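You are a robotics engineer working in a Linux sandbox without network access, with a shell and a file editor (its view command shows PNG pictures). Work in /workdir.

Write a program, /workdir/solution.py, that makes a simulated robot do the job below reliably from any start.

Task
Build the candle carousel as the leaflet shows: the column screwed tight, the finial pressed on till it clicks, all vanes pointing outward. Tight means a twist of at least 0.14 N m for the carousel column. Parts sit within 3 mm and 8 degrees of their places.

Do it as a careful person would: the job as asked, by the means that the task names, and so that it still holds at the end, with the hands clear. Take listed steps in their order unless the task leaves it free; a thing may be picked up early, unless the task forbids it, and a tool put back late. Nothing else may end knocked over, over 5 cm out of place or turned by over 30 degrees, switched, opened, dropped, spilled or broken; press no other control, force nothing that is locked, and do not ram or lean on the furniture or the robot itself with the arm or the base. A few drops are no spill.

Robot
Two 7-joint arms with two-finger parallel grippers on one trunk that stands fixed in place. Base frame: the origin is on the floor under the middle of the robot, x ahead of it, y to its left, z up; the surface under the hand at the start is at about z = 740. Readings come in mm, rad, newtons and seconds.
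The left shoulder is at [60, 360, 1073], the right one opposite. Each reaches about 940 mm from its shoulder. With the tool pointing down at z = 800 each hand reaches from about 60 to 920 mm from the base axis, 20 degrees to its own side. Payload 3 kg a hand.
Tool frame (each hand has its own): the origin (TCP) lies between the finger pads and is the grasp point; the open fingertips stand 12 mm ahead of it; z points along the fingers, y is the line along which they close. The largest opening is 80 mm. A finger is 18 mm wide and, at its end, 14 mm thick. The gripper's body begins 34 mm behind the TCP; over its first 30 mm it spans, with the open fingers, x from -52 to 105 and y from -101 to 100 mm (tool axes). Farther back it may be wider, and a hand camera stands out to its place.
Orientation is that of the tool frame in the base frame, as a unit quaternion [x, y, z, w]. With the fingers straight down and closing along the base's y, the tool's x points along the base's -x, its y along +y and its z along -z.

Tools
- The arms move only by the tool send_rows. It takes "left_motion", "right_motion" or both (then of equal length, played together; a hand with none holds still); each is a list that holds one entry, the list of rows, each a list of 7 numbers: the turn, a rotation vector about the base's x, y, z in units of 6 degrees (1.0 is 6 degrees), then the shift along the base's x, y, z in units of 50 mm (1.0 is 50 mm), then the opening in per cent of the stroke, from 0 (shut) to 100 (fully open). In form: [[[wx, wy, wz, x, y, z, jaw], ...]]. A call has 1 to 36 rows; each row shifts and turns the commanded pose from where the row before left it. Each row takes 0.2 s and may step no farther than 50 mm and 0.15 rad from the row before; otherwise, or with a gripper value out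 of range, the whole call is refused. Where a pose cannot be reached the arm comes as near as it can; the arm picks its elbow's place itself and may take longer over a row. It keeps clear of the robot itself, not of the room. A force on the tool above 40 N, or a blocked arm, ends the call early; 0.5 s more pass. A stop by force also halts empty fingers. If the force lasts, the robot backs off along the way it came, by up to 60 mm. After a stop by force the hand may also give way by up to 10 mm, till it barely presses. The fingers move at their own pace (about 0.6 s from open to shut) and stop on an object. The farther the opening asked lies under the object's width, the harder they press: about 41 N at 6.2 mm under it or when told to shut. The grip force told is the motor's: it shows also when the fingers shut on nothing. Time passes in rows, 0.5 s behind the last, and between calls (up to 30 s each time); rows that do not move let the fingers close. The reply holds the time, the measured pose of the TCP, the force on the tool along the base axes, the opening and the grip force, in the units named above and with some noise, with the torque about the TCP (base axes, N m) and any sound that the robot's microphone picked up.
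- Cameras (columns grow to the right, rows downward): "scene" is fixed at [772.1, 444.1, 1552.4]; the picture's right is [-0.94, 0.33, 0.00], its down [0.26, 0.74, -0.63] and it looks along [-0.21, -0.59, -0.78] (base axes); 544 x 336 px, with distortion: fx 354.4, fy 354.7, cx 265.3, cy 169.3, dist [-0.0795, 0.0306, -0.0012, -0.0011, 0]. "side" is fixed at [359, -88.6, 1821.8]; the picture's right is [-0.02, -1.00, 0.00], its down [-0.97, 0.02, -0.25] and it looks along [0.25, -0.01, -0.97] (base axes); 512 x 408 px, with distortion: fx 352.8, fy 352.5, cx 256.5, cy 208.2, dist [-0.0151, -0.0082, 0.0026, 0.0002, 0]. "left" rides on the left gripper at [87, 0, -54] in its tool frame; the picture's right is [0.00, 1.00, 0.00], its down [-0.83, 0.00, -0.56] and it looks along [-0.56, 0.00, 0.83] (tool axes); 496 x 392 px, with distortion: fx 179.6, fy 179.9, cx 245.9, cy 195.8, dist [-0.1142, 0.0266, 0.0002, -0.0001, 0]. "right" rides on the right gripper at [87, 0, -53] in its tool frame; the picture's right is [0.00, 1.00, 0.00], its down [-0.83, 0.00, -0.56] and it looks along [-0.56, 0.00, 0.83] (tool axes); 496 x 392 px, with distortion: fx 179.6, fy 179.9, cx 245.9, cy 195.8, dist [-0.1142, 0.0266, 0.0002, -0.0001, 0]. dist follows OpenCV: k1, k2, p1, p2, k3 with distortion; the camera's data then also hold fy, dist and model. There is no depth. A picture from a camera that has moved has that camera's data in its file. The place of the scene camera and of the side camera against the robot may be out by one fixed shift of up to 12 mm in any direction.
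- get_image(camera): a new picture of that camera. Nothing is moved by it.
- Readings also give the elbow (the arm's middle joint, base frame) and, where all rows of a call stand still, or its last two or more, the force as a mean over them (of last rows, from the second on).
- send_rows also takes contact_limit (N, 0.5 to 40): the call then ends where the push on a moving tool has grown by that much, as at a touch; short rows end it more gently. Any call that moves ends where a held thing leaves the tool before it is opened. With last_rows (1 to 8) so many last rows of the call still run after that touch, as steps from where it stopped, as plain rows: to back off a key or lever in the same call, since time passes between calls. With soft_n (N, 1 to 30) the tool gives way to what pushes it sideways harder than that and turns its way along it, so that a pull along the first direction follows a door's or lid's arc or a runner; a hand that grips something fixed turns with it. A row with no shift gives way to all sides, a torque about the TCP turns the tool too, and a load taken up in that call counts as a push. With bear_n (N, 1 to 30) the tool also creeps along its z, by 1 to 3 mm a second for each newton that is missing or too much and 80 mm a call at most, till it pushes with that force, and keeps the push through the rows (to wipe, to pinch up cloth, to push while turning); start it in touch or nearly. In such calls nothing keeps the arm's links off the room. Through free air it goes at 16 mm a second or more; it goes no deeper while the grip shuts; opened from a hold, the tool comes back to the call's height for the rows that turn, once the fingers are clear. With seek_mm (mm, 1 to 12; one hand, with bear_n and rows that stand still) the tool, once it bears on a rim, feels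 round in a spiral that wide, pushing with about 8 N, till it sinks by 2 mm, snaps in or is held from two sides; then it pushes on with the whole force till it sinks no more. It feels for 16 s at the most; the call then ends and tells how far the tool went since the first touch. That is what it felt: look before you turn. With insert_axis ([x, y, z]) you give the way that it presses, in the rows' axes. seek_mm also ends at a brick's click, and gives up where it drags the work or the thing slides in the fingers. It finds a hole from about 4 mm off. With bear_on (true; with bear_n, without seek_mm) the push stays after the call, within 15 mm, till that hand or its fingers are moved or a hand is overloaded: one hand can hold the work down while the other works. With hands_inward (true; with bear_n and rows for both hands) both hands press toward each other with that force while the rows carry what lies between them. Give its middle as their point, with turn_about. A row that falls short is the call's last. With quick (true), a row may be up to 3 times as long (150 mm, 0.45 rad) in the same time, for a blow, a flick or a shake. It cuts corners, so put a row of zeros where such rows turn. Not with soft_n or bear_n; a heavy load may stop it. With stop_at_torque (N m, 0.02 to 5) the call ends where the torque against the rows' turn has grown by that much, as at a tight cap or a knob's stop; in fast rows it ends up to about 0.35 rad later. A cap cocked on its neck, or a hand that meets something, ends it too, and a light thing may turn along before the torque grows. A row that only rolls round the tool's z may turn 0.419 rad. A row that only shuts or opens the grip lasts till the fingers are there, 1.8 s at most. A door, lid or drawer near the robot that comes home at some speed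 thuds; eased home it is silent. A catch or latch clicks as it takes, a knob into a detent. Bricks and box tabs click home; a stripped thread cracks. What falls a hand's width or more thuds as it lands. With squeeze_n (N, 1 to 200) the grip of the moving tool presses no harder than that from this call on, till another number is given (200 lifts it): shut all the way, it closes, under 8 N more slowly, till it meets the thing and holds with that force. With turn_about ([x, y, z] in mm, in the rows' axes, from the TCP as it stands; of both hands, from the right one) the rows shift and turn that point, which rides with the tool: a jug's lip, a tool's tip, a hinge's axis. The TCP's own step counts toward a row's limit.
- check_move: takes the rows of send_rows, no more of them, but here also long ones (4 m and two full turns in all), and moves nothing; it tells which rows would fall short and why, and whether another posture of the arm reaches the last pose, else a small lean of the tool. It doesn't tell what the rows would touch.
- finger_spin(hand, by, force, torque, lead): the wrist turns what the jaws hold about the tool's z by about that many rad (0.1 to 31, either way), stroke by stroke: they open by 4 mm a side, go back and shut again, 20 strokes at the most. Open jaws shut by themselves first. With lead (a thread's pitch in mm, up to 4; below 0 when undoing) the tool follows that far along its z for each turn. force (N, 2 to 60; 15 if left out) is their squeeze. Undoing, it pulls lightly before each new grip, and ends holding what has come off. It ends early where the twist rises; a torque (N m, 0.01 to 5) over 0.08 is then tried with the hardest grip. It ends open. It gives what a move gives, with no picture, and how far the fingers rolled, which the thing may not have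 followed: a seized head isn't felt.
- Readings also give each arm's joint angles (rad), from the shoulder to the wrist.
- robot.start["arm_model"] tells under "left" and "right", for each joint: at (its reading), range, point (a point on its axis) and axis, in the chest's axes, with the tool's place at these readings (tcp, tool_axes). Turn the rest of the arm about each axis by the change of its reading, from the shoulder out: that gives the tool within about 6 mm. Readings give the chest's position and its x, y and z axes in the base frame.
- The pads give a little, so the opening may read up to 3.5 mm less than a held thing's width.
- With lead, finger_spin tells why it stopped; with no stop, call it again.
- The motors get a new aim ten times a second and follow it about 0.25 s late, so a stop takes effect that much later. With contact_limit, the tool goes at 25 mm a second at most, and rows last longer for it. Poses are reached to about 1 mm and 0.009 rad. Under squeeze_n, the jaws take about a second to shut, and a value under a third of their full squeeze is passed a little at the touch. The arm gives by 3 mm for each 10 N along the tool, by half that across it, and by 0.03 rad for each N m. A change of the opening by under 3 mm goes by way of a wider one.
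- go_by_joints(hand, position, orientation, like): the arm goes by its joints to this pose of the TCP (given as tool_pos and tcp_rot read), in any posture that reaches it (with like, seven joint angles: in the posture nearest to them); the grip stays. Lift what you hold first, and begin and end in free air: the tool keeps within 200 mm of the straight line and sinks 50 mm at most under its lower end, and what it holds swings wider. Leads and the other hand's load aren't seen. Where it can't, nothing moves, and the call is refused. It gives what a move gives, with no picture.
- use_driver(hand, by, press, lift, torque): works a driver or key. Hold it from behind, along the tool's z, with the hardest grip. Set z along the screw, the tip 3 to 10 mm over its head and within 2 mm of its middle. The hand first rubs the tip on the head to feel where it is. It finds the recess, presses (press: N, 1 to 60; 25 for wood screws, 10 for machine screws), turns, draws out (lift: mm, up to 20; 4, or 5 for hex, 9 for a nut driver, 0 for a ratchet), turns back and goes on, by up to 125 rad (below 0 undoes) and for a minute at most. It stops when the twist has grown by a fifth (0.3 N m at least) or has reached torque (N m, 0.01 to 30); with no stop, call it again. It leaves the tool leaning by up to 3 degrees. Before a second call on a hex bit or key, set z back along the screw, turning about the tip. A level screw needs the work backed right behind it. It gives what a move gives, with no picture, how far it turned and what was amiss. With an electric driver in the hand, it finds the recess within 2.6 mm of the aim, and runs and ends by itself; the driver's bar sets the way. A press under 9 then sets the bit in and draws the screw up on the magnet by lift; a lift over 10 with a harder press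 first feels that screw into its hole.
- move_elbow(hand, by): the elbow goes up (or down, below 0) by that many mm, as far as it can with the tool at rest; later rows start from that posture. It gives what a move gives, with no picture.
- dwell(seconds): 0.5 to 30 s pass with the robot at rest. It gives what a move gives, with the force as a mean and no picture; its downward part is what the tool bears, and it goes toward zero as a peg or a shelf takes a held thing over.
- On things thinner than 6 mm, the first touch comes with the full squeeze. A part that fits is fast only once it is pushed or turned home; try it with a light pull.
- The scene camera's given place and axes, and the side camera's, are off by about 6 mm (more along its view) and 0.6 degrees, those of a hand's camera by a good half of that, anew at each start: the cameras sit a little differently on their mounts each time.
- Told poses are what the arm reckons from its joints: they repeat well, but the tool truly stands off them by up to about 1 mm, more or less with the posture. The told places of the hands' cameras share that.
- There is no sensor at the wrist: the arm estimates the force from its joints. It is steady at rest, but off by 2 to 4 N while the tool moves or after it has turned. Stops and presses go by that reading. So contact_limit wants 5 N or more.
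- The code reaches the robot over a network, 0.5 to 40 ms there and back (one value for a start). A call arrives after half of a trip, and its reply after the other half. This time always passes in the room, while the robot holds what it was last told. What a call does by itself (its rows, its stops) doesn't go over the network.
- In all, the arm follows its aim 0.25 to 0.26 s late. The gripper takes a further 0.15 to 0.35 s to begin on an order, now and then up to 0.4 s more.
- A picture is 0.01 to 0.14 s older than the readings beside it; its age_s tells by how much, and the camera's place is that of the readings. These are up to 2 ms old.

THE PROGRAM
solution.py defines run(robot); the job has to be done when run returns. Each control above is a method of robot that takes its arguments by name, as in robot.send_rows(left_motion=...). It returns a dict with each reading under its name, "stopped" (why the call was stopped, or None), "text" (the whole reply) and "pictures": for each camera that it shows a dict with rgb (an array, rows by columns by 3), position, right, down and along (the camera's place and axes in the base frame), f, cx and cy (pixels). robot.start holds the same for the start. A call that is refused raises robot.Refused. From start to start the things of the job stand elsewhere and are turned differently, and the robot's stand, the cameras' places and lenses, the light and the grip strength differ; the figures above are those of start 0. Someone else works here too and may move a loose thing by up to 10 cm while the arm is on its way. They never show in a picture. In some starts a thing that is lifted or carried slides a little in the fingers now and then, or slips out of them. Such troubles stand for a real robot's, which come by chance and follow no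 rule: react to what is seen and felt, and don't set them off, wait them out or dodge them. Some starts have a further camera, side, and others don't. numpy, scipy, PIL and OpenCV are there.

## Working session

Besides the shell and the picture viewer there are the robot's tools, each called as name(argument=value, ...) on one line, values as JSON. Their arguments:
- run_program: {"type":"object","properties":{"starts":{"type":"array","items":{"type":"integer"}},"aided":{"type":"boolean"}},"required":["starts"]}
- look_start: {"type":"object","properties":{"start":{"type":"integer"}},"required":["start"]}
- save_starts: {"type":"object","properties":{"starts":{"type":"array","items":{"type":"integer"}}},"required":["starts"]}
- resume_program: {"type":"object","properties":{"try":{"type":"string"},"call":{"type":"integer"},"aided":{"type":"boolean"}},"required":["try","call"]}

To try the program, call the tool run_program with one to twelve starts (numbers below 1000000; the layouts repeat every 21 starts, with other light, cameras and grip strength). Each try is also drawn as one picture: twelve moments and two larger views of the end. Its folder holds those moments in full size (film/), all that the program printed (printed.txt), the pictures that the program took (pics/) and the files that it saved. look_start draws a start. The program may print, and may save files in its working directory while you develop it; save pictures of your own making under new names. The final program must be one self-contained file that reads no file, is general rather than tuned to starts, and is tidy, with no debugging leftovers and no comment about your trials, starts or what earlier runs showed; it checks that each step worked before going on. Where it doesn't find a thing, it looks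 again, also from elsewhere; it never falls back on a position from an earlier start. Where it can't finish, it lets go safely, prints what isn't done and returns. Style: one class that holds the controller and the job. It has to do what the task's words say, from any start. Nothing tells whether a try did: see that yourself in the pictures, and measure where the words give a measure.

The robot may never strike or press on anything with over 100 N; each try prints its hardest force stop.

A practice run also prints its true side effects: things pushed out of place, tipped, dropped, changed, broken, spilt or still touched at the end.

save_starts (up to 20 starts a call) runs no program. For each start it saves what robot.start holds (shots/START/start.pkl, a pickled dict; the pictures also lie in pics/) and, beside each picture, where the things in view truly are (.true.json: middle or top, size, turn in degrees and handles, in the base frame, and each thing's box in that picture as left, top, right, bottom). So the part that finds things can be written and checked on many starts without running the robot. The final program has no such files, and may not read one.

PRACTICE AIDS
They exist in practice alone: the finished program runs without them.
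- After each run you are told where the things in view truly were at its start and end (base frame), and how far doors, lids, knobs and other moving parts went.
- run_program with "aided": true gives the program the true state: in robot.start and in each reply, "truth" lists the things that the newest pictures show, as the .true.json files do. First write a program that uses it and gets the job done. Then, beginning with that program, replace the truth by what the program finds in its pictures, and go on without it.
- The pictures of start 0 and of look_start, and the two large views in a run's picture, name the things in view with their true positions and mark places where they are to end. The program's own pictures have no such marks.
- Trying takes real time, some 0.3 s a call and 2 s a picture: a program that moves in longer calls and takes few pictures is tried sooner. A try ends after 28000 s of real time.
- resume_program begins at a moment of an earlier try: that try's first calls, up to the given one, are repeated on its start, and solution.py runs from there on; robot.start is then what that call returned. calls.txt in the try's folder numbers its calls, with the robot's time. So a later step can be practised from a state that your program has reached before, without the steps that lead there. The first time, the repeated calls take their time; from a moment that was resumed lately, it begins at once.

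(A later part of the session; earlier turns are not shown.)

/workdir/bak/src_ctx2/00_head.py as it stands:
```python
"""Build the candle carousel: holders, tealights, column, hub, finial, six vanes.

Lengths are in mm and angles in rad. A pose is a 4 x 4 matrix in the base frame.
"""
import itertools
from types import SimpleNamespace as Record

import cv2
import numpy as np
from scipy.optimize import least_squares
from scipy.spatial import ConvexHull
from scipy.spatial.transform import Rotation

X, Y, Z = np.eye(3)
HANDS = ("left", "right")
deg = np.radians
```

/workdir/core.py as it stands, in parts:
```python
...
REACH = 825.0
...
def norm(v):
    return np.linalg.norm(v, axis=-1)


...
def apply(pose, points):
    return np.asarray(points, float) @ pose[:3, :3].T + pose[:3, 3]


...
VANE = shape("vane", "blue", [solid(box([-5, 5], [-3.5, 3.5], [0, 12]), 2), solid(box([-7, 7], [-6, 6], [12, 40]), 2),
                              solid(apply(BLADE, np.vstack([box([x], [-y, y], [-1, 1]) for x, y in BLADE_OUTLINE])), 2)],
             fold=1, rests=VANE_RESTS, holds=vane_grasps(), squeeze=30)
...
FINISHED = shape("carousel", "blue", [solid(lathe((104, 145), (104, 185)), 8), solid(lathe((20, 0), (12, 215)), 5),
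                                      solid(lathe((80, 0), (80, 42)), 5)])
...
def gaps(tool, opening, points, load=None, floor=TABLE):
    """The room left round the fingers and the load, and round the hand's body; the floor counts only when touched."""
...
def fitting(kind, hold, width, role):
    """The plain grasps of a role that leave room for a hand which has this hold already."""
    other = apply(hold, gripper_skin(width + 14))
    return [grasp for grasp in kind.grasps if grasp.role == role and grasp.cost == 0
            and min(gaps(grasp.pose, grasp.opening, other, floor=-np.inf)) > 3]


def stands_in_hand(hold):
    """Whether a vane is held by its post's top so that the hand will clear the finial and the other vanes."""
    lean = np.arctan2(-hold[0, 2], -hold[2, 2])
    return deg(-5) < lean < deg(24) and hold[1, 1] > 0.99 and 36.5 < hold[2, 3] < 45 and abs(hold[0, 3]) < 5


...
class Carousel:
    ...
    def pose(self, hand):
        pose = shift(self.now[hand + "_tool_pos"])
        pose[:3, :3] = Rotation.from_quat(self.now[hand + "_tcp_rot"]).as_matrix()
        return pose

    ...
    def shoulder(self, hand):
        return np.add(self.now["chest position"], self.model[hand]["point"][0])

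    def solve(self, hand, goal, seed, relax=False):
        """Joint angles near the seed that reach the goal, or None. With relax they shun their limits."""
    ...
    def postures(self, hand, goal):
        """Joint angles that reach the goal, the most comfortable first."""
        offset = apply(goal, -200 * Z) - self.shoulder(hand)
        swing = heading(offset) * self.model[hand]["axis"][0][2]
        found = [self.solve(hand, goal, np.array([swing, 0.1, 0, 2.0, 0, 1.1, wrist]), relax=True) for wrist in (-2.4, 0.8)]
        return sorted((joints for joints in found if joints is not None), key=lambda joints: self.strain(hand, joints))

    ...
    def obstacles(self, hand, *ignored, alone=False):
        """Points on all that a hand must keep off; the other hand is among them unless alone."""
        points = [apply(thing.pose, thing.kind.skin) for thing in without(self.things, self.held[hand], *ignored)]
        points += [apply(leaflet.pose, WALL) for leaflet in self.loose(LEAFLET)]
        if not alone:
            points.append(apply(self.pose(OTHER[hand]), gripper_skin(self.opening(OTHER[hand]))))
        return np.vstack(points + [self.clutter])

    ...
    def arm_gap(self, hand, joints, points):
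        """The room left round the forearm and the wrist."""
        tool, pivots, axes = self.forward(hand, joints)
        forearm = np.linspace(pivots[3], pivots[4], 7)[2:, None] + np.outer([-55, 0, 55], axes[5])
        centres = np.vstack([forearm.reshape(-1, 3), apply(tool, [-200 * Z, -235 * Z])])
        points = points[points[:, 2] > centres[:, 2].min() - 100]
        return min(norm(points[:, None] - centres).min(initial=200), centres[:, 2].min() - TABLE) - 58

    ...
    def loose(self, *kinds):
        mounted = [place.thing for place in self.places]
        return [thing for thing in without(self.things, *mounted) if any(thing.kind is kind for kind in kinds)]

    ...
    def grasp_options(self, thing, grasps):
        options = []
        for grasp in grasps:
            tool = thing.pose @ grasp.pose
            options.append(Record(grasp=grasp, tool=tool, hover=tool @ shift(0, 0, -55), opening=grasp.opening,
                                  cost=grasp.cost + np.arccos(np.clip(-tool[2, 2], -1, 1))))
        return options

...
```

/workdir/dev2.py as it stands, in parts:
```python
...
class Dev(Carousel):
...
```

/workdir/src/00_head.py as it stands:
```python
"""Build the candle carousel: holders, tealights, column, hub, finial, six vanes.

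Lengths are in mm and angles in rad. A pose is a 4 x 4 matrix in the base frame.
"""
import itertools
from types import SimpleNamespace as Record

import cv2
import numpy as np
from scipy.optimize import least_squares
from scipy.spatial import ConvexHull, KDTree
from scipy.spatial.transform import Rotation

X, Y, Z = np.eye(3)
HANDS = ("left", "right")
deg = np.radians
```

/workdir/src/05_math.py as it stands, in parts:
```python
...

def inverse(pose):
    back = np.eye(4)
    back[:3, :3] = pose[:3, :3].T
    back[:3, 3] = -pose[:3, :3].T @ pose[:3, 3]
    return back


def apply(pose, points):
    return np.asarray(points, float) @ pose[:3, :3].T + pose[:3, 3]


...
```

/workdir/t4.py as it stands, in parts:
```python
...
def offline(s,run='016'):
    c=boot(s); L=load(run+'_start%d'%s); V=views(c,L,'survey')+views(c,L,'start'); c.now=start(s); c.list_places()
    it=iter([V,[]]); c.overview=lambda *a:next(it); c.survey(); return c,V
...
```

```bash
cd /workdir; cat src/60_job.py src/90_run.py; cat dev2.py mk.py build.sh t6.py off.py t4.py
```

```text
    # --------------------------------------------------------------------- job

    def list_places(self):
        """The leaflet's steps: which kind of part goes where on which other."""
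        def add(kind, on, offset):
            self.places.append(Record(kind=kind, on=on, offset=offset, thing=None))
            return self.places[-1]

        for holder in [add(HOLDER, self.base, recess) for recess in RECESSES]:
            add(TEALIGHT, holder, shift(0, 0, 2))
        column = add(COLUMN, self.base, shift(0, 0, BASE_TOP))
        hub = add(HUB, column, shift(0, 0, 117) @ turn(Z * deg(30)))
        add(FINIAL, hub, shift(0, 0, 36))
        for slot in SLOTS:
            add(VANE, hub, slot)

    def seat(self, place):
        return place.on.thing.pose @ place.offset

    def next_place(self):
        """The next empty place; for a vane the slot that points most to the left of the right arm's way."""
        empty = [place for place in self.places if not place.thing]
        if empty and empty[0].kind is VANE:
            way = bearing(heading(self.base.thing.pose[:3, 3] - self.shoulder("right")) + deg(120))
            return max(empty, key=lambda place: self.seat(place)[:3, 0] @ way)
        return empty[0] if empty else None

    def seating(self, hand, place, hold, width):
        """The best way for a hand with this hold on a part to bring it to its place, or None."""
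        options, kind = [], place.kind
        for yaw in np.linspace(0, 2 * np.pi, kind.fold or 18, endpoint=False):
            tool = self.seat(place) @ shift(0, 0, SEATS[kind.name].stop + 2) @ turn(Z * yaw) @ hold
            options.append(Record(yaw=yaw, tool=tool, hover=shift(0, 0, 50) @ tool, opening=width + 10, cost=0))
        beside = self.riders(place.on.thing) if kind is VANE else []
        return self.choose(hand, options, self.obstacles(hand, *beside, *self.loose(kind), alone=True))

    def plan_pick(self, hand, thing, place, *more):
        """The best grasp of a part from which the hand can go on to mount it, or None."""
        costs = {}

        def further(option):
            grasp = option.grasp
            if grasp.family not in costs:
                if thing.kind is not VANE:
                    seating = self.seating(hand, place, grasp.pose, grasp.width)
                    costs[grasp.family] = seating and seating.total
                elif stands_in_hand(grasp.pose):
                    costs[grasp.family] = 0
                else:
                    costs[grasp.family] = 1 if fitting(VANE, grasp.pose, grasp.width, "blade") else None
            return costs[grasp.family]

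        roles = ("top", "ends") if thing.kind is VANE else ("top", "side") if thing.kind is FINIAL else ("top",)
        grasps = [grasp for grasp in thing.kind.grasps if grasp.role in roles and grasp.square
                  and (thing.kind is not COLUMN or grasp.cost == 0)]
        points = np.vstack([self.obstacles(hand, alone=True), *more])
        return self.choose(hand, self.grasp_options(thing, grasps), points, further)

    def make_room(self):
        """Set aside the vanes that the finished carousel would shut in."""
        finished = apply(self.base.thing.pose, FINISHED.skin)
        for thing in self.loose(VANE):
            if not self.plan_pick("right", thing, None, finished):
                if thing.score < SURE and not self.search(thing):
                    self.things = without(self.things, thing)
                elif not self.plan_pick("right", thing, None, finished):
                    self.set_aside(thing)

    def fetch(self, place):
        """Get a part into a hand so that it can go to its place; returns that hand."""
        for _ in range(4):
            thing = self.next_part(place.kind)
            if self.is_seated(thing, place):
                place.thing = thing
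                return None
            plans = [(hand, self.plan_pick(hand, thing, place)) for hand in (["right"] if place.kind is VANE else HANDS)]
            plans = [(hand, plan) for hand, plan in plans if plan]
            if plans:
                hand, plan = min(plans, key=lambda pair: pair[1].total)
                self.pick(hand, thing, plan)
                break
            self.set_aside(thing)
        else:
            raise RuntimeError(f"the {place.kind.name} can't be gripped as its place needs")
        if place.kind is VANE and not stands_in_hand(thing.hold):
            self.pass_on("right", "blade")
            self.pass_on("left", "top")
            self.park("left")
        return hand

    def is_seated(self, thing, place):
        off = inverse(self.seat(place)) @ thing.pose
        turned = thing.kind is VANE and off[0, 0] < np.cos(deg(8))
        return norm(off[:2, 3]) < 2.5 and abs(off[2, 3]) < 2.5 and off[2, 2] > np.cos(deg(7)) and not turned

    def insert(self, hand, place):
        """Bring the held part over its place, measure both, and lower it in; after a miss, feel beside."""
        thing, parent, seat = self.held[hand], place.on.thing, SEATS[place.kind.name]
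        option = self.seating(hand, place, thing.hold, thing.grasp.width)
        if not option:
            raise RuntimeError(f"the {thing.kind.name} can't be brought to its place")
        self.travel(hand, option.hover, option.joints)
        aside = 0 if thing.kind is VANE else -30
        views = self.glance(hand, (aside, 35, 0), (aside, -35, 0))
        self.check_hold(hand, views[-1])
        if thing.kind is VANE and not stands_in_hand(thing.hold):
            raise RuntimeError("the vane has slid too far in the fingers")
        self.locate(parent, views, ROCKING if parent.kind is HUB or parent.kind is COLUMN else RESTING)

        def goal(height, probe=(0, 0)):
            tool = self.seat(place) @ shift(0, 0, height) @ turn(Z * option.yaw) @ thing.hold
            across = unit(tool[:3, 1] * [1, 1, 0])
            return shift(probe[0] * np.cross(Z, across) + probe[1] * across) @ tool

        def height():
            return apply(inverse(self.seat(place)), thing.pose[:3, 3])[2]

        self.line(hand, goal(50))
        self.line(hand, goal(seat.entry + 14), 60, contact_limit=8)
        self.sounds = ""
        for probe in PROBES:
            self.settle(hand, goal(seat.entry + 3.5, probe), 25)
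            for force in (seat.force, seat.force + 5):
                self.line(hand, goal(seat.stop - 1 - force / 3, probe), 12, contact_limit=force)
                if height() < seat.stop + seat.tolerance:
                    return
                if height() > seat.entry - 4.5:
                    break
        self.line(hand, goal(50), 60)
        raise RuntimeError(f"the {thing.kind.name} doesn't go into its place")

    def roll(self, hand, angle, step, **options):
        count = int(np.ceil(abs(angle) / step))
        return count > 0 and self.rows(hand, [(self.aim[hand][:3, 2] * angle / count, np.zeros(3))] * count, **options)

    def screw(self, hand):
        """Turn the gripped column down stroke by stroke, pressing so that the base stays, and try that it is tight."""
        low, high = self.model[hand]["range"][6]
        sense = np.sign(self.forward(hand, self.joints(hand))[2][6] @ self.aim[hand][:3, 2])

        def room(way):
            joint = self.joints(hand)[6]
            return max(0.0, (high - joint if way * sense > 0 else joint - low) - 0.5)

        def stroke(angle, step, press, torque):
            self.line(hand, shift(0, 0, -press) @ self.aim[hand], 20)
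            stopped = self.roll(hand, angle, step, stop_at_torque=torque)
            self.line(hand, shift(0, 0, self.pose(hand)[2, 3] - self.aim[hand][2, 3]) @ self.aim[hand], 20)
            return stopped

        start, down = self.pose(hand), False
        for count in range(1, 14):
            if down:
                self.grip(hand, 0, squeeze_n=200)
                self.tight = stroke(0.7, 0.025, 5, TIGHT)
                if self.tight:
                    return
                down = False
            else:
                self.grip(hand, 0, squeeze_n=30)
                down = stroke(room(1), 0.25, 4.5, 0.15) or count > 7
            self.grip(hand, 40)
            self.roll(hand, -min(room(-1), 1.0 if down else 5.0), 0.41)
            self.line(hand, shift(start[:3, 3] - min(count, 5) * Z - self.aim[hand][:3, 3]) @ self.aim[hand], 20)
        raise RuntimeError("the column doesn't get tight")

    def index_hub(self, hand, place):
        """With the vane just put in, turn the hub on by a slot, and to where the leaflet shows it."""
        hub, centre = place.on.thing, place.on.thing.pose[:3, 3]
        angle = wrap(heading(self.seat(place.on)[:3, 0]) - heading(hub.pose[:3, 0]), deg(60))
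        angle -= deg(60) if self.next_place() else 0
        if abs(angle) > deg(2):
            self.line(hand, shift(0, 0, self.pose(hand)[2, 3] + 1 - self.aim[hand][2, 3]) @ self.aim[hand], 20)
            turns = [shift(centre) @ turn(Z * part) @ shift(-centre) for part in np.linspace(0, angle, 12)]
            poses = [part @ self.aim[hand] for part in turns]
            self.rows(hand, [difference(*pair)[::-1] for pair in zip(poses, poses[1:])])
            self.shove(hub, turns[-1] @ hub.pose)

    def confirm(self, hand, place):
        """See that the part just let go sits in its place; otherwise it counts as loose again."""
        thing, views = place.thing, self.glance(hand, (-25, 35, 0))
        try:
            self.locate(place.on.thing, views, ROCKING if place.on.kind is HUB else RESTING)
            self.locate(thing, views, ROCKING)
        except RuntimeError:
            thing.score = 0.0
        if thing.score < PLAUSIBLE or not self.is_seated(thing, place):
            place.thing, thing.score = None, 0.0
            raise RuntimeError(f"the {thing.kind.name} doesn't sit in its place")

    def mount(self, place):
        hand = self.fetch(place)
        if hand is None:
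            return
        self.insert(hand, place)
        place.thing, self.held[hand] = self.held[hand], None
        place.thing.pose, place.thing.tumbled = self.seat(place), False
        if place.kind is COLUMN:
            self.screw(hand)
        if place.kind is VANE:
            self.index_hub(hand, place)
        self.let_go(hand, 3 if place.kind is VANE else 5)
        self.confirm(hand, place)

    def recover(self):
        """Free both hands after a setback."""
        for hand in HANDS:
            if not self.held[hand] and not self.is_parked(hand):
                self.let_go(hand, 4)
        for hand in HANDS:
            if self.held[hand]:
                self.line(hand, shift(0, 0, 15) @ self.aim[hand], 40)
                self.put_down(hand)

    def build(self):
        for hand in HANDS:
            self.calibrate(hand, self.develop(hand, self.robot.start["pictures"][hand]))
        self.list_places()
        roomy, troubled = False, False
        for _ in range(SETBACKS):
            try:
                if troubled:
                    self.recover()
                if not self.base.thing:
                    self.survey()
                if any(part.score < PLAUSIBLE for part in [self.base.thing] + self.riders(self.base.thing)):
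                    self.find_carousel()
                if not roomy:
                    roomy = True
                    self.make_room()
                while place := self.next_place():
                    self.mount(place)
                for hand in HANDS:
                    self.park(hand)
                print("The carousel is built.")
                return
            except RuntimeError as setback:
                print(f"Setback: {setback}.")
                troubled = True


def run(robot):
    Carousel(robot).build()

import pickle, time, traceback, io, base64, zlib
np.set_printoptions(precision=1, suppress=True, linewidth=200)
KINDS = {k.name: k for k in (BASE, HOLDER, TEALIGHT, COLUMN, HUB, FINIAL, VANE, RACK, LEAFLET)}
NAMES={'base':'carousel base','holder':'tealight holder','tealight':'tall tealight','hub':'vane hub','column':'carousel column','finial':'red finial','vane':'blue vane'}
CENTRE={'base':(0,0,18),'holder':(0,0,6.5),'tealight':(0,0,9.5),'hub':(0,0,22),'column':(0,0,70.5),'finial':(0,0,18.5),'vane':(30.5,0,20)}
class _P(pickle.Pickler):
    def persistent_id(s, o): return o.name if isinstance(o, Record) and hasattr(o, 'solids') and hasattr(o, 'name') else None
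class _U(pickle.Unpickler):
    def persistent_load(s, n): return KINDS[n]
def dumps(o): b = io.BytesIO(); _P(b).dump(o); return b.getvalue()
def loads(b): return _U(io.BytesIO(b)).load()
STATE = ('aim','jaw','camera','held','things','places','clutter','table','base','tight','model','roomy')
RESUME = None
class Dev(Carousel):
    def __init__(s, robot):
        s.log=[]; s.n=0; s.depth=0; s.out=open('trace.txt','w'); s.t0=time.time(); s.snaps={}; s.stack=[]
        if RESUME:
            s.n, blob = RESUME; st = loads(zlib.decompress(base64.b64decode(blob))); robot.start['arm_model'] = st['model']
        super().__init__(robot)
        if RESUME: vars(s).update(st)
    def say(s,*a): print('%4d %4.0f '%(s.n,s.now['clock'])+' '*s.depth+' '.join(map(str,a)),file=s.out,flush=True)
    def snap(s): return dumps({k:getattr(s,k) for k in STATE if hasattr(s,k)})
    def call(s, control, **a):
        r=super().call(control, **a); s.n+=1
        pics={c:{**p,'rgb':np.uint8(p['rgb'])} for c,p in r['pictures'].items()} if control=='get_image' else {}
        s.log.append({**{k:v for k,v in r.items() if k!='text'},'n':s.n,'tag':'/'.join(s.stack) if pics else None,'control':control,'args':a,'pictures':pics,
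                      'state':dumps({k:getattr(s,k) for k in STATE if k not in('clutter','table','model') and hasattr(s,k)}) if pics else None})
        if r['stopped'] or r.get('heard'):
            h=a.get('hand') or ('left' if 'left_motion' in a else 'right')
            s.say('!',control,(r['stopped'] or '')[:90],r.get('heard') or '',s.pose(h)[:3,3],'F',r[h+'_ft_force'])
        return r
    def terr(s,t):
        C=[x for x in s.now.get('truth',[]) if x['name']==NAMES.get(t.kind.name)]
        if not C: return ''
        p=apply(t.pose,CENTRE[t.kind.name]); x=min(C,key=lambda x:norm(p-x['centre']))
        return 'err %s tilt %.0f/%s'%(p-x['centre'],np.degrees(np.arccos(np.clip(t.pose[2,2],-1,1))),x.get('tilt'))
    def locate(s,t,views,slack):
        b=apply(t.pose,t.kind.middle)
        try: super().locate(t,views,slack)
        finally: s.say('locate',t.kind.name,len(views),'%.2f'%t.score,'moved',apply(t.pose,t.kind.middle)-b,s.terr(t),'marks %.2f'%s.judge(t,views).marks if t.kind.fold>2 else '')
    def check_hold(s,h,view,fresh=False):
        t=s.held[h]
        try: super().check_hold(h,view,fresh)
        finally:
            o=inverse(t.grasp.pose)@t.hold
            s.say('hold',h,'fresh'*fresh,'%.2f'%s.judge(t,[view]).score,'op',s.opening(h),'off',o[:3,3],np.degrees(difference(np.eye(4),o)[1]),s.terr(t))
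    def calibrate(s,*a):
        if not RESUME: super().calibrate(*a)
    def list_places(s):
        if not RESUME: super().list_places()
    def make_room(s):
        if not RESUME: super().make_room()
    def save(s): pickle.dump(s.log,open('log.pkl','wb')); pickle.dump(s.snaps,open('snaps.pkl','wb'))
def _brief(x):
    if isinstance(x,str): return x
    if isinstance(x,Record) and hasattr(x,'grasp') and hasattr(x,'tool'): return '%s%s'%(x.grasp.family[:5],'%.1f'%x.total)
    if isinstance(x,Record) and hasattr(x,'kind'): return x.kind.name+(str(apply(x.pose,x.kind.middle).round().astype(int)) if hasattr(x,'pose') else '')
    return ''
def _trace(name):
    inner=getattr(Dev,name)
    def f(s,*a,**k):
        if name=='mount': s.snaps[s.n]=s.snap(); s.save()
        s.say(name,*map(_brief,a)); s.depth+=1; s.stack.append(name)
        try:
            if name=='mount' and STOP(s,a[0]): raise KeyboardInterrupt
            r=inner(s,*a,**k)
            if name=='survey': s.say(*['%s %.2f%s'%(_brief(t),t.score,'T'*getattr(t,'tumbled',0)) for t in s.things if t.score<.7 or t.kind is VANE])
            if name=='search': s.say('->',_brief(a[0]),r and len(r),'T'*a[0].tumbled,'%.2f'%a[0].score,s.terr(a[0]))
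            return r
        except RuntimeError as e:
            if not hasattr(e,'told'): e.told=1; s.say('SETBACK',e)
            raise
        finally: s.depth-=1; s.stack.pop()
    setattr(Dev,name,f)
for _n in 'survey make_room mount search find_carousel take put_down set_aside pass_on insert screw index_hub confirm recover'.split(): _trace(_n)
_settle=Dev.settle
def _s(s,h,goal,*a):
    _settle(s,h,goal,*a); s.say('settled',difference(s.pose(h),goal)[0])
Dev.settle=_s
_line=Dev.line
def _l(s,h,goal,*a,**k):
    r=_line(s,h,goal,*a,**k)
    if 'contact_limit' in k and s.stack[-1:]==['insert'] and a and a[0]<20: s.say('pressed',r,'short',difference(goal,s.pose(h))[0],'z %.1f'%s.held[h].pose[2,3],'F',s.now[h+'_ft_force'])
    return r
Dev.line=_l
def STOP(s,place): return False
def run(robot):
    s=Dev(robot)
    try: s.build()
    except KeyboardInterrupt: print('stopped as planned')
    except Exception: print(traceback.format_exc()[-1200:])
    s.say('end, wall %.0f'%(time.time()-s.t0)); s.snaps[s.n]=s.snap(); s.save()
"""mk.py [-r RUN CALL] [-s 'stop expr'] [-n setbacks] [extra.py]: dev build"""
import sys,os,pickle,glob,base64,zlib
os.system('cd /workdir; cat src/[0-8]*.py > core.py')
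a=sys.argv[1:]; out=open('/workdir/core.py').read()+open('/workdir/dev2.py').read()
while a:
    x=a.pop(0)
    if x=='-r':
        run,n=a.pop(0),int(a.pop(0)); S=pickle.load(open(sorted(glob.glob(f'/workdir/runs/{run}*/snaps.pkl'),key=len)[0],'rb'))
        out+='RESUME=(%d,%r)\n'%(n,base64.b64encode(zlib.compress(S[n])))
    elif x=='-s': out+='def STOP(s,place): return %s\n'%a.pop(0)
    elif x=='-n': out+='SETBACKS=%s\n'%a.pop(0)
    else: out+=open(x).read()
open('/workdir/solution.py','w').write(out); compile(out,'s','exec')
#!/bin/bash
cd /workdir; cat src/[0-8]*.py > core.py
if [ -n "$1" ]; then cat core.py dev.py "$@" > solution.py; else cat core.py src/9*.py > solution.py; fi
python3 -m py_compile solution.py
from t4 import *
for s in map(int,sys.argv[1:]):
    c,V=offline(s); print(s)
    for k,pl in ((HOLDER,0),(HOLDER,1),(HOLDER,2)):
        t=c.loose(k)[pl]
        for h in HANDS:
            t0=time.time(); o=c.plan_pick(h,t,c.places[pl]); print('  ',k.name,t.pose[:2,3],h,o and (o.grasp.family[:5],round(o.total,1)),'%.1fs'%(time.time()-t0))
    fin=apply(c.base.thing.pose,FINISHED.skin)
    for t in c.loose(VANE):
        t0=time.time(); o=c.plan_pick('right',t,None,fin); print('   vane',t.pose[:3,3],o and (o.grasp.family[:5],round(o.total,1)),'%.1fs'%(time.time()-t0),end=' ')
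        if not o: t0=time.time(); o=c.choose('right',c.grasp_options(t,VANE.grasps),c.obstacles('right',alone=True)); print('ASIDE',o and (o.grasp.family[:5],round(o.total,1)),'%.1fs'%(time.time()-t0),end='')
        print()
from core import *
import pickle,glob,time
from show import grid
from lib_truth import truth,start
np.set_printoptions(precision=2, suppress=True, linewidth=170)
NAMES={'base':'carousel base','holder':'tealight holder','tealight':'tall tealight','hub':'vane hub','column':'carousel column','finial':'red finial','vane':'blue vane'}
CENTRE={'base':(0,0,18),'holder':(0,0,6.5),'tealight':(0,0,9.5),'hub':(0,0,22),'column':(0,0,70.5),'finial':(0,0,18.5),'vane':(30.5,0,20),'rack':(0,0,8)}
def load(run): return pickle.load(open(sorted(glob.glob(f'/workdir/runs/{run}*/log.pkl'),key=len)[0],'rb'))
def boot(s):
    st=start(s); c=Carousel(Record(start=st))
    for h in HANDS: c.calibrate(h,c.develop(h,st['pictures'][h]))
    return c
def views(c,L,tag,cam=None):
    V=[]
    for l in L:
        if l['tag']==tag:
            for h,p in l['pictures'].items():
                if h in HANDS and cam in(None,h): c.now={**c.now,**l}; V.append(c.develop(h,p)); V[-1].log=l
    return V
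def draw(c,v,things,box=None,s=1,pad=15):
    E=[c.edges(t,v) for t in things]; uv=np.vstack([e.pixels for e in E]+[np.zeros((0,2))]); ol=np.concatenate([e.outline for e in E]+[np.zeros(0,bool)])
    if box is None: box=[0,0,496,330]
    elif box=='auto': box=[*np.maximum(uv.min(0)-pad,0).astype(int),*(uv.max(0)+pad).astype(int)] if len(uv) else [0,0,50,50]
    elif isinstance(box,int):
        m=np.clip(project(v,apply(things[0].pose,things[0].kind.middle)),box,[496-box,392-box]).astype(int); box=[*(m-box),*(m+box)]
    im=cv2.resize(np.uint8(v.rgb*255)[box[1]:box[3],box[0]:box[2]],None,fx=s,fy=s,interpolation=cv2.INTER_CUBIC)
    for p,o in zip((uv-box[:2]+.5)*s-.5,ol): cv2.circle(im,tuple(np.round(p*16).astype(int).tolist()),9 if s<2 else 13,(0,255,0) if o else (255,0,255),-1,cv2.LINE_AA,4)
    return im
def err(t,T):
    p=apply(t.pose,CENTRE[t.kind.name]); C=[x for x in T if x['name']==NAMES.get(t.kind.name)]
    if not C: return p,None
    x=min(C,key=lambda x:norm(p-x['centre'])); return p-x['centre'],x
from off import *
import sys,cProfile,pstats
def offline(s,run='016'):
    c=boot(s); L=load(run+'_start%d'%s); V=views(c,L,'survey')+views(c,L,'start'); c.now=start(s); c.list_places()
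    it=iter([V,[]]); c.overview=lambda *a:next(it); c.survey(); return c,V
if __name__=='__main__':
  ims=[]
  for s in map(int,sys.argv[1:]):
    t0=time.time(); c,V=offline(s); T=truth(s); print(s,'%.0fs'%(time.time()-t0))
    for k in (BASE,RACK,HUB,COLUMN,HOLDER,TEALIGHT,FINIAL,VANE):
        print('   ',k.name,*['%s%.2f%s'%(err(t,T)[0].round().astype(int),t.score,'T'*t.tumbled) for t in c.loose(k)],end=';')
    b=c.base.thing; print(' yaw err %.1f'%np.degrees(wrap(heading(b.pose[:3,0])-deg(err(b,T)[1]['yaw']+90),deg(120))))
    im=np.zeros((330,540,3),np.uint8); px=lambda p:((700-p[:,1])/3).astype(int).clip(0,539); py=lambda p:((1150-p[:,0])/3).astype(int).clip(0,329)
    im[py(c.table),px(c.table)]=120
    for t in c.things: p=apply(t.pose,t.kind.skin); im[py(p),px(p)]=(80,160,255)
    for p in c.clutter[np.argsort(c.clutter[:,2])]: cv2.circle(im,(int(px(p[None])[0]),int(py(p[None])[0])),1,(255,int(np.clip((p[2]-750)*4,0,255)),0),-1)
    for _,p in c.free_spots(): cv2.circle(im,(int(px(p[None])[0]),int(py(p[None])[0])),4,(0,255,0),-1)
    ims.append(im)
  grid(ims,3,'a')
```

View /workdir/start0/pics/000_side.png

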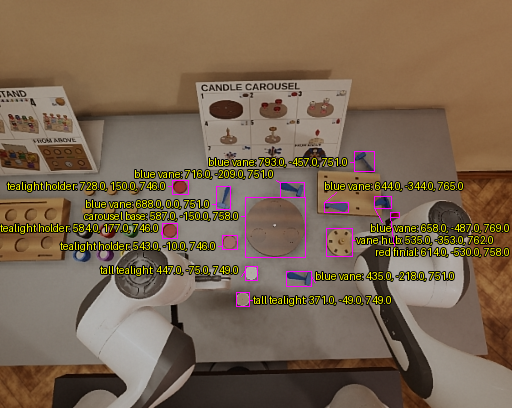

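```bash
cd /workdir; cat > t7.py <<'E'
from t4 import *
import collections
def why(c,hand,t,points,grasps):
    cnt=collections.Counter()
    for o in c.grasp_options(t,grasps):
        if max(norm(apply(p,-207*Z)-c.shoulder(hand)) for p in (o.tool,o.hover))>=REACH: cnt['far']+=1; continue
        f,b=np.min([gaps(p,o.opening,points) for p in np.linspace(o.tool,o.hover,3)],0)
        if f<0: cnt['fingers']+=1; continue
        if b<0: cnt['body']+=1; continue
        P=c.postures(hand,o.tool)
        if not P: cnt['ik']+=1; continue
        H=[(j,c.solve(hand,o.hover,j)) for j in P]; H=[h for h in H if h[1] is not None]
        if not H: cnt['hoverik']+=1; continue
        if max(min(c.arm_gap(hand,j,points) for j in h) for h in H)<=0: cnt['arm']+=1; continue
        g=o.grasp
        if not stands_in_hand(g.pose) and not fitting(VANE,g.pose,g.width,'blade'): cnt['fit']+=1; continue
        cnt['ok']+=1
    return dict(cnt)
if __name__=='__main__':
  G=[g for g in VANE.grasps if g.role in('top','ends') and g.square]
  print(len(G),[ (g.family[1:4],len(fitting(VANE,g.pose,g.width,'blade'))) for g in G if g.role=='ends'][:36])
  for s in map(int,sys.argv[1:]):
    c,V=offline(s); print(s,c.base.thing.pose[:3,3])
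    fin=apply(c.base.thing.pose,FINISHED.skin)
    for t in c.loose(VANE):
        print(t.pose[:3,3],t.pose[2,:3],why(c,'right',t,np.vstack([c.obstacles('right',alone=True),fin]),G))
E
python3 t7.py 0 8
```

```text
151 [((0, 1, 0), 2), ((0, 1, -10), 2), ((0, 1, 10), 2), ((0, 1, -20), 2), ((0, 1, 20), 0), ((0, 1, -32), 2), ((0, 1, 32), 0), ((0, 1, -45), 2), ((0, 1, 45), 0), ((0, -1, 0), 0), ((0, -1, -10), 0), ((0, -1, 10), 0), ((0, -1, -20), 0), ((0, -1, 20), 0), ((0, -1, -32), 0), ((0, -1, 32), 2), ((0, -1, -45), 0), ((0, -1, 45), 2), ((1, 1, 0), 2), ((1, 1, -10), 2), ((1, 1, 10), 2), ((1, 1, -20), 2), ((1, 1, 20), 0), ((1, 1, -32), 2), ((1, 1, 32), 0), ((1, 1, -45), 2), ((1, 1, 45), 0), ((1, -1, 0), 0), ((1, -1, -10), 0), ((1, -1, 10), 0), ((1, -1, -20), 0), ((1, -1, 20), 0), ((1, -1, -32), 0), ((1, -1, 32), 2), ((1, -1, -45), 0), ((1, -1, 45), 2)]
0 [ 589.49 -151.36  739.93]
[ 726.77 -245.9   747.13] [ 0.12 -0.99 -0.  ] {'fingers': 23, 'body': 64, 'far': 64}
[655.26 -10.49 747.  ] [ 0.12 -0.99  0.  ] {'far': 87, 'body': 64}
[ 813.04 -425.17  747.15] [ 0.12 -0.99 -0.  ] {'far': 87, 'body': 44, 'fit': 4, 'fingers': 16}
[ 649.36 -315.2   745.07] [-0.  0.  1.] {'body': 6, 'fit': 1, 'fingers': 76, 'far': 68}
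[ 449.43 -253.69  746.81] [ 0.12 -0.99 -0.  ] {'fingers': 79, 'ok': 18, 'body': 42, 'fit': 12}
[ 683.57 -508.32  750.8 ] [ 0.65 -0.76 -0.01] {'fingers': 135, 'far': 16}
8 [773.1  -52.99 739.97]
[ 702.08 -620.86  746.9 ] [ 0.12 -0.99  0.  ] {'fingers': 7, 'ok': 22, 'fit': 24, 'body': 26, 'far': 72}
[ 888.6  -486.75  746.96] [ 0.12 -0.99  0.  ] {'far': 127, 'body': 24}
[ 634.08 -135.5   746.97] [ 0.12 -0.99  0.  ] {'far': 55, 'body': 72, 'fingers': 24}
[ 608.73 -534.37  746.94] [ 0.12 -0.99 -0.  ] {'far': 67, 'ok': 20, 'body': 28, 'fit': 24, 'fingers': 12}
[ 630.97 -364.54  746.95] [ 0.12 -0.99  0.  ] {'far': 33, 'fingers': 46, 'ok': 12, 'body': 40, 'fit': 20}
[ 800.52 -507.31  741.4 ] [ 0.03 -0.69  0.72] {'fingers': 55, 'far': 96}
```

```bash
cd /workdir; cat > x_noroom.py <<'E'
Dev.make_room=lambda s:None
E
python3 mk.py -s 'place.kind is VANE' -n 3 x_noroom.py
```

```text
(no output)
```

run_program(starts=[0,8], aided=true)

```text
start 0: the program ran to its end; ended at 109 s after 64 calls; force stops 0; side effects: none; picture: runs/017_start0/film.png
truly, at the start (base frame, mm): carousel base middle [587.0, -150.0, 758.0], turned -90.0 degrees; tealight holder middle [584.0, 177.0, 746.0], turned -104.0 degrees; tall tealight middle [466.0, 112.0, 749.0], turned -79.0 degrees; tealight holder middle [728.0, 150.0, 746.0], turned -91.0 degrees; tall tealight middle [447.0, -75.0, 749.0], turned -30.0 degrees; tealight holder middle [543.0, -10.0, 746.0], turned -67.0 degrees; tall tealight middle [371.0, -49.0, 749.0], turned -135.0 degrees; vane hub middle [535.0, -353.0, 762.0], turned -155.0 degrees; blue vane middle [644.0, -344.0, 765.0], turned -94.0 degrees; blue vane middle [716.0, -209.0, 751.0], turned 69.0 degrees; blue vane middle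 [688.0, 0.0, 751.0], turned -19.0 degrees; blue vane middle [658.0, -487.0, 769.0], turned 98.0 degrees; blue vane middle [435.0, -218.0, 751.0], turned 75.0 degrees; blue vane middle [793.0, -457.0, 751.0], turned -150.0 degrees; carousel column middle [489.0, -501.0, 811.0], turned -19.0 degrees; red finial middle [614.0, -530.0, 758.0], turned 167.0 degrees
truly, at the end (base frame, mm): carousel base middle [587.0, -150.0, 758.0], turned -90.0 degrees; tealight holder middle [584.0, 177.0, 746.0], turned -104.0 degrees; tall tealight middle [466.0, 112.0, 749.0], turned -79.0 degrees; tealight holder middle [728.0, 150.0, 746.0], turned -91.0 degrees; tall tealight middle [447.0, -75.0, 749.0], turned -30.0 degrees; tealight holder middle [645.0, -151.0, 766.0], turned -69.0 degrees; tall tealight middle [371.0, -49.0, 749.0], turned -135.0 degrees; vane hub middle [535.0, -353.0, 762.0], turned -155.0 degrees; blue vane middle [644.0, -344.0, 765.0], turned -94.0 degrees; blue vane middle [716.0, -209.0, 751.0], turned 69.0 degrees; blue vane middle [688.0, 0.0, 751.0], turned -19.0 degrees; blue vane middle [658.0, -487.0, 769.0], turned 98.0 degrees; blue vane middle [435.0, -218.0, 751.0], turned 75.0 degrees; blue vane middle [793.0, -457.0, 751.0], turned -150.0 degrees; carousel column middle [489.0, -501.0, 811.0], turned -19.0 degrees; red finial middle [614.0, -530.0, 758.0], turned 167.0 degrees
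Setback: the holder doesn't sit in its place.
Setback: no hand gets at the holder.
Setback: no hand gets at the holder.

start 8: the program ran to its end; ended at 106 s after 58 calls; force stops 0; side effects: none; picture: runs/017_start8/film.png
truly, at the start (base frame, mm): carousel base middle [774.0, -52.0, 758.0], turned 176.0 degrees; tealight holder middle [530.0, 15.0, 746.0], turned 20.0 degrees; tall tealight middle [636.0, 45.0, 749.0], turned -180.0 degrees; tealight holder middle [830.0, 92.0, 746.0], turned -179.0 degrees; tall tealight middle [529.0, 191.0, 749.0], turned -67.0 degrees; tealight holder middle [506.0, -130.0, 746.0], turned -111.0 degrees; tall tealight middle [688.0, 192.0, 749.0], turned 147.0 degrees; vane hub middle [619.0, -285.0, 762.0], turned -87.0 degrees; blue vane middle [623.0, -399.0, 751.0], turned -138.0 degrees; blue vane middle [653.0, -166.0, 751.0], turned -95.0 degrees; blue vane middle [697.0, -585.0, 751.0], turned 66.0 degrees; blue vane middle [925.0, -497.0, 751.0], turned -52.0 degrees; blue vane middle [813.0, -475.0, 757.0], turned 46.0 degrees; blue vane middle [628.0, -565.0, 751.0], turned -92.0 degrees; carousel column middle [430.0, -222.0, 811.0], turned -171.0 degrees; red finial middle [499.0, -364.0, 758.0], turned -176.0 degrees
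truly, at the end (base frame, mm): carousel base middle [774.0, -52.0, 758.0], turned 176.0 degrees; tealight holder middle [530.0, 15.0, 746.0], turned 20.0 degrees; tall tealight middle [636.0, 45.0, 749.0], turned -180.0 degrees; tealight holder middle [826.0, -26.0, 766.0], turned -159.0 degrees; tall tealight middle [529.0, 191.0, 749.0], turned -67.0 degrees; tealight holder middle [506.0, -130.0, 746.0], turned -111.0 degrees; tall tealight middle [688.0, 192.0, 749.0], turned 147.0 degrees; vane hub middle [619.0, -285.0, 762.0], turned -87.0 degrees; blue vane middle [623.0, -399.0, 751.0], turned -138.0 degrees; blue vane middle [653.0, -166.0, 751.0], turned -95.0 degrees; blue vane middle [697.0, -585.0, 751.0], turned 66.0 degrees; blue vane middle [925.0, -497.0, 751.0], turned -52.0 degrees; blue vane middle [813.0, -475.0, 757.0], turned 46.0 degrees; blue vane middle [628.0, -565.0, 751.0], turned -92.0 degrees; carousel column middle [430.0, -222.0, 811.0], turned -171.0 degrees; red finial middle [499.0, -364.0, 758.0], turned -176.0 degrees
Setback: the holder doesn't sit in its place.
Setback: no hand gets at the holder.
Setback: no hand gets at the holder.
```

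```bash
cd /workdir; cat runs/017_start0/trace.txt runs/017_start8/trace.txt; cat show.py
```

```text
   0    0 survey
  16   20  locate base 3 0.83 moved [-0.   0.4 -0.1] err [-0.9 -0.4 -0.3] tilt 3/0 marks 0.55
  16   20  leaflet[ 880 -154  873] 0.44 vane[ 792 -458  751] 0.80 vane[ 715 -210  751] 0.91 vane[ 434 -219  751] 0.74 vane[686  -1 751] 0.89 vane[ 644 -345  765] 0.87 vane[ 658 -488  768] 0.85T
  16   20 mount holder
  16   20  take right holder[543 -11 746] ('top', 0.0, 1, 0, 0)0.5
  19   40   locate holder 1 0.98 moved [ 0.6  1.3 -0. ] err [0.2 0.3 0.4] tilt 0/0 
  22   44   locate holder 2 0.94 moved [ 0.1  0.2 -0. ] err [0.3 0.5 0.4] tilt 0/0 
  24   46  hold right fresh 0.91 op 43.2 off [ 0.2 -0.1 -0.3] [-0. -1.  0.] err [-0.1 -0.  -0.6] tilt 1/0
  25   47  insert right holder
  32   52   hold right  0.91 op 43.2 off [ 0.2 -0.1 -0.3] [-0. -1.  0.] err [-0.1  0.4  0.4] tilt 0/1
  32   52   locate base 3 0.92 moved [ 0.5  0.4 -0.3] err [-0.4  0.  -0.6] tilt 5/0 marks 0.64
  38   58   settled [-0.7 -0.4 -1. ]
  39   59   ! send_rows stopped in row 5 (right hand): the force on the tool changed by as much as was asked; the   [ 644.8 -149.5  777.3] F [1.0, -0.5, -0.1]
  39   59   pressed True short [-0.   1.1  3.5] z 760.0 F [1.0, -0.5, -0.1]
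  41   62  confirm right holder
  44   63   locate base 2 0.80 moved [ 0.1 -0.2 -0.2] err [-0.3 -0.2 -0.8] tilt 8/0 marks 0.34
  44   63   locate holder 2 0.87 moved [-0.8  1.2 -0.2] err [-0.3  0.2 -0.3] tilt 15/0 
  44   63   SETBACK the holder doesn't sit in its place
  44   63 recover
  46   66 mount holder
  46   66  search holder[ 645 -151  766]
  54   81   -> holder[ 645 -150  768] 4 T 0.70 err [-0.1  0.6  1.6] tilt 98/0
  54   81  set_aside holder[ 645 -150  768]
  54   81   SETBACK no hand gets at the holder
  54   81 recover
  56   92 mount holder
  56   92  search holder[ 645 -150  768]
  64  109   -> holder[ 646 -150  764] 4 T 0.70 err [ 1.3  1.3 -2.3] tilt 108/0
  64  109  set_aside holder[ 646 -150  764]
  64  109   SETBACK no hand gets at the holder
  64  109 end, wall 145
   0    0 survey
  16   21  locate base 3 0.86 moved [0.4 0.  0. ] err [ 0.1 -0.6 -0. ] tilt 3/0 marks 0.64
  16   21  leaflet[1005 -139  873] 0.39 tealight[529 192 766] 0.51T vane[ 697 -585  751] 0.90 vane[ 652 -167  751] 0.81 vane[ 924 -498  751] 0.78 vane[ 628 -566  751] 0.85 vane[ 623 -400  751] 0.86 vane[ 801 -475  751] 0.55
  16   21 mount holder
  17   43  take left holder[829  91 746] ('top', 0.0, 1, -22, 0)4.2
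  20   48   locate holder 1 0.81 moved [ 0.5  0.4 -0. ] err [-0.4 -0.4  0.4] tilt 0/0 
  23   52   locate holder 2 0.81 moved [ 0.3 -0.4 -0.1] err [-0.1 -0.9  0.3] tilt 0/0 
  25   54  hold left fresh 0.74 op 43.0 off [ 0.9 -0.1  0. ] [-0.  -0.5  0. ] err [-0.1 -0.9  0.3] tilt 1/0
  26   56  insert left holder
  29   58   hold left  0.77 op 43.0 off [ 0.9 -0.1  0. ] [-0.  -0.5  0. ] err [ 0.5  0.4 -0.2] tilt 0/1
  29   58   locate base 1 0.93 moved [-0.3 -0.  -0.2] err [-0.2 -0.7 -0.2] tilt 6/0 marks 0.76
  35   64   settled [ 0.7  0.2 -0. ]
  36   66   ! send_rows stopped in row 5 (left hand): the force on the tool changed by as much as was asked; the c  [825.4 -26.1 779.1] F [-1.1, -0.5, 0.1]
  36   66   pressed True short [ 0.8 -0.4  3.3] z 760.0 F [-1.1, -0.5, 0.1]
  38   69  confirm left holder
  41   70   locate base 2 0.79 moved [ 0.1 -0.5 -0.4] err [-0.1 -1.1 -0.6] tilt 10/0 marks 0.65
  41   70   locate holder 2 0.82 moved [-0.7 -0.4 -0.2] err [-0.6 -1.1 -0.3] tilt 16/0 
  41   70   SETBACK the holder doesn't sit in its place
  41   70 recover
  43   73 mount holder
  43   73  search holder[825 -27 766]
  52   94   -> holder[825 -27 769] 4 T 0.70 err [-0.8 -1.1  2.9] tilt 70/0
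  52   94  set_aside holder[825 -27 769]
  52   94   SETBACK no hand gets at the holder
  52   94 recover
  54   99 mount holder
  54   99  search holder[825 -27 769]
  58  106   -> holder[826 -27 766] 2 T 0.71 err [ 0.3 -0.8 -0.1] tilt 124/0
  58  106  set_aside holder[826 -27 766]
  58  106   SETBACK no hand gets at the holder
  58  106 end, wall 128
import sys,pickle,cv2,numpy as np,glob
def pics(run,tag=None):
    L=pickle.load(open(sorted(glob.glob(f'/workdir/runs/{run}*/log.pkl'),key=len)[0],'rb'))
    return [(l,c,p) for l in L for c,p in l.get('pictures',{}).items() if (l['tag'] is not None and (tag is None or l['tag']==tag))]
def grid(ims,n,name,s=1):
    ims=[cv2.resize(i,None,fx=s,fy=s,interpolation=cv2.INTER_CUBIC) if s!=1 else i for i in ims]
    H=max(i.shape[0] for i in ims);W=max(i.shape[1] for i in ims)
    ims=[cv2.copyMakeBorder(i,0,H-i.shape[0],0,W-i.shape[1],0) for i in ims]
    while len(ims)%n: ims.append(np.zeros_like(ims[0]))
    cv2.imwrite(f'/workdir/v/{name}.png',np.vstack([np.hstack(ims[i:i+n]) for i in range(0,len(ims),n)])[...,::-1])
```

```bash
cd /workdir; python3 - <<'E'
import re
p='src/05_math.py'; s=open(p).read()
a=s.index('def inverse'); b=s.index('def apply')
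s=s[:a]+s[b:]
open(p,'w').write(s)
p='src/00_head.py'; s=open(p).read()
s=s.replace("deg = np.radians\n","deg = np.radians\ninverse = np.linalg.inv\n")
open(p,'w').write(s)
E
python3 mk.py -s 'place.kind is VANE' -n 3 x_noroom.py
```

```text
(no output)
```

run_program(starts=[0,8], aided=true)

```text
start 0: the program ran to its end; ended at 196 s after 126 calls; force stops 0; side effects: none; picture: runs/018_start0/film.png
truly, at the start (base frame, mm): carousel base middle [587.0, -150.0, 758.0], turned -90.0 degrees; tealight holder middle [584.0, 177.0, 746.0], turned -104.0 degrees; tall tealight middle [466.0, 112.0, 749.0], turned -79.0 degrees; tealight holder middle [728.0, 150.0, 746.0], turned -91.0 degrees; tall tealight middle [447.0, -75.0, 749.0], turned -30.0 degrees; tealight holder middle [543.0, -10.0, 746.0], turned -67.0 degrees; tall tealight middle [371.0, -49.0, 749.0], turned -135.0 degrees; vane hub middle [535.0, -353.0, 762.0], turned -155.0 degrees; blue vane middle [644.0, -344.0, 765.0], turned -94.0 degrees; blue vane middle [716.0, -209.0, 751.0], turned 69.0 degrees; blue vane middle [688.0, 0.0, 751.0], turned -19.0 degrees; blue vane middle [658.0, -487.0, 769.0], turned 98.0 degrees; blue vane middle [435.0, -218.0, 751.0], turned 75.0 degrees; blue vane middle [793.0, -457.0, 751.0], turned -150.0 degrees; carousel column middle [489.0, -501.0, 811.0], turned -19.0 degrees; red finial middle [614.0, -530.0, 758.0], turned 167.0 degrees
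truly, at the end (base frame, mm): carousel base middle [587.0, -150.0, 758.0], turned -90.0 degrees; tealight holder middle [557.0, -100.0, 766.0], turned -109.0 degrees; tall tealight middle [466.0, 112.0, 749.0], turned -79.0 degrees; tealight holder middle [380.0, 180.0, 746.0], turned -113.0 degrees; tall tealight middle [447.0, -75.0, 749.0], turned -30.0 degrees; tealight holder middle [645.0, -150.0, 766.0], turned -68.0 degrees; tall tealight middle [371.0, -49.0, 749.0], turned -135.0 degrees; vane hub middle [535.0, -353.0, 762.0], turned -155.0 degrees; blue vane middle [644.0, -344.0, 765.0], turned -94.0 degrees; blue vane middle [716.0, -209.0, 751.0], turned 69.0 degrees; blue vane middle [662.0, -72.0, 751.0], turned -59.0 degrees; blue vane middle [658.0, -487.0, 769.0], turned 98.0 degrees; blue vane middle [435.0, -218.0, 751.0], turned 75.0 degrees; blue vane middle [793.0, -457.0, 751.0], turned -150.0 degrees; carousel column middle [489.0, -501.0, 811.0], turned -19.0 degrees; red finial middle [614.0, -530.0, 758.0], turned 167.0 degrees
Setback: the holder slipped out.
Setback: the holder isn't in the hand as it should be.
Setback: the right hand has no clear way.

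start 8: the program ran to its end; ended at 280 s after 177 calls; force stops 0; side effects: none; picture: runs/018_start8/film.png
truly, at the start (base frame, mm): carousel base middle [774.0, -52.0, 758.0], turned 176.0 degrees; tealight holder middle [530.0, 15.0, 746.0], turned 20.0 degrees; tall tealight middle [636.0, 45.0, 749.0], turned -180.0 degrees; tealight holder middle [830.0, 92.0, 746.0], turned -179.0 degrees; tall tealight middle [529.0, 191.0, 749.0], turned -67.0 degrees; tealight holder middle [506.0, -130.0, 746.0], turned -111.0 degrees; tall tealight middle [688.0, 192.0, 749.0], turned 147.0 degrees; vane hub middle [619.0, -285.0, 762.0], turned -87.0 degrees; blue vane middle [623.0, -399.0, 751.0], turned -138.0 degrees; blue vane middle [653.0, -166.0, 751.0], turned -95.0 degrees; blue vane middle [697.0, -585.0, 751.0], turned 66.0 degrees; blue vane middle [925.0, -497.0, 751.0], turned -52.0 degrees; blue vane middle [813.0, -475.0, 757.0], turned 46.0 degrees; blue vane middle [628.0, -565.0, 751.0], turned -92.0 degrees; carousel column middle [430.0, -222.0, 811.0], turned -171.0 degrees; red finial middle [499.0, -364.0, 758.0], turned -176.0 degrees
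truly, at the end (base frame, mm): carousel base middle [777.0, -54.0, 758.0], turned 176.0 degrees; tealight holder middle [774.0, -111.0, 766.0], turned 23.0 degrees; tall tealight middle [636.0, 45.0, 749.0], turned -180.0 degrees; tealight holder middle [829.0, -27.0, 766.0], turned -173.0 degrees; tall tealight middle [529.0, 191.0, 749.0], turned -67.0 degrees; tealight holder middle [729.0, -21.0, 766.0], turned -107.0 degrees; tall tealight middle [688.0, 192.0, 749.0], turned 147.0 degrees; vane hub middle [619.0, -285.0, 762.0], turned -87.0 degrees; blue vane middle [623.0, -399.0, 751.0], turned -138.0 degrees; blue vane middle [653.0, -166.0, 751.0], turned -95.0 degrees; blue vane middle [697.0, -585.0, 751.0], turned 66.0 degrees; blue vane middle [925.0, -497.0, 751.0], turned -52.0 degrees; blue vane middle [813.0, -475.0, 757.0], turned 46.0 degrees; blue vane middle [628.0, -565.0, 751.0], turned -92.0 degrees; carousel column middle [430.0, -222.0, 811.0], turned -171.0 degrees; red finial middle [499.0, -364.0, 758.0], turned -176.0 degrees
Setback: the holder doesn't go into its place.
Setback: the tealight isn't where it was.
Setback: the tealight isn't where it was.
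```

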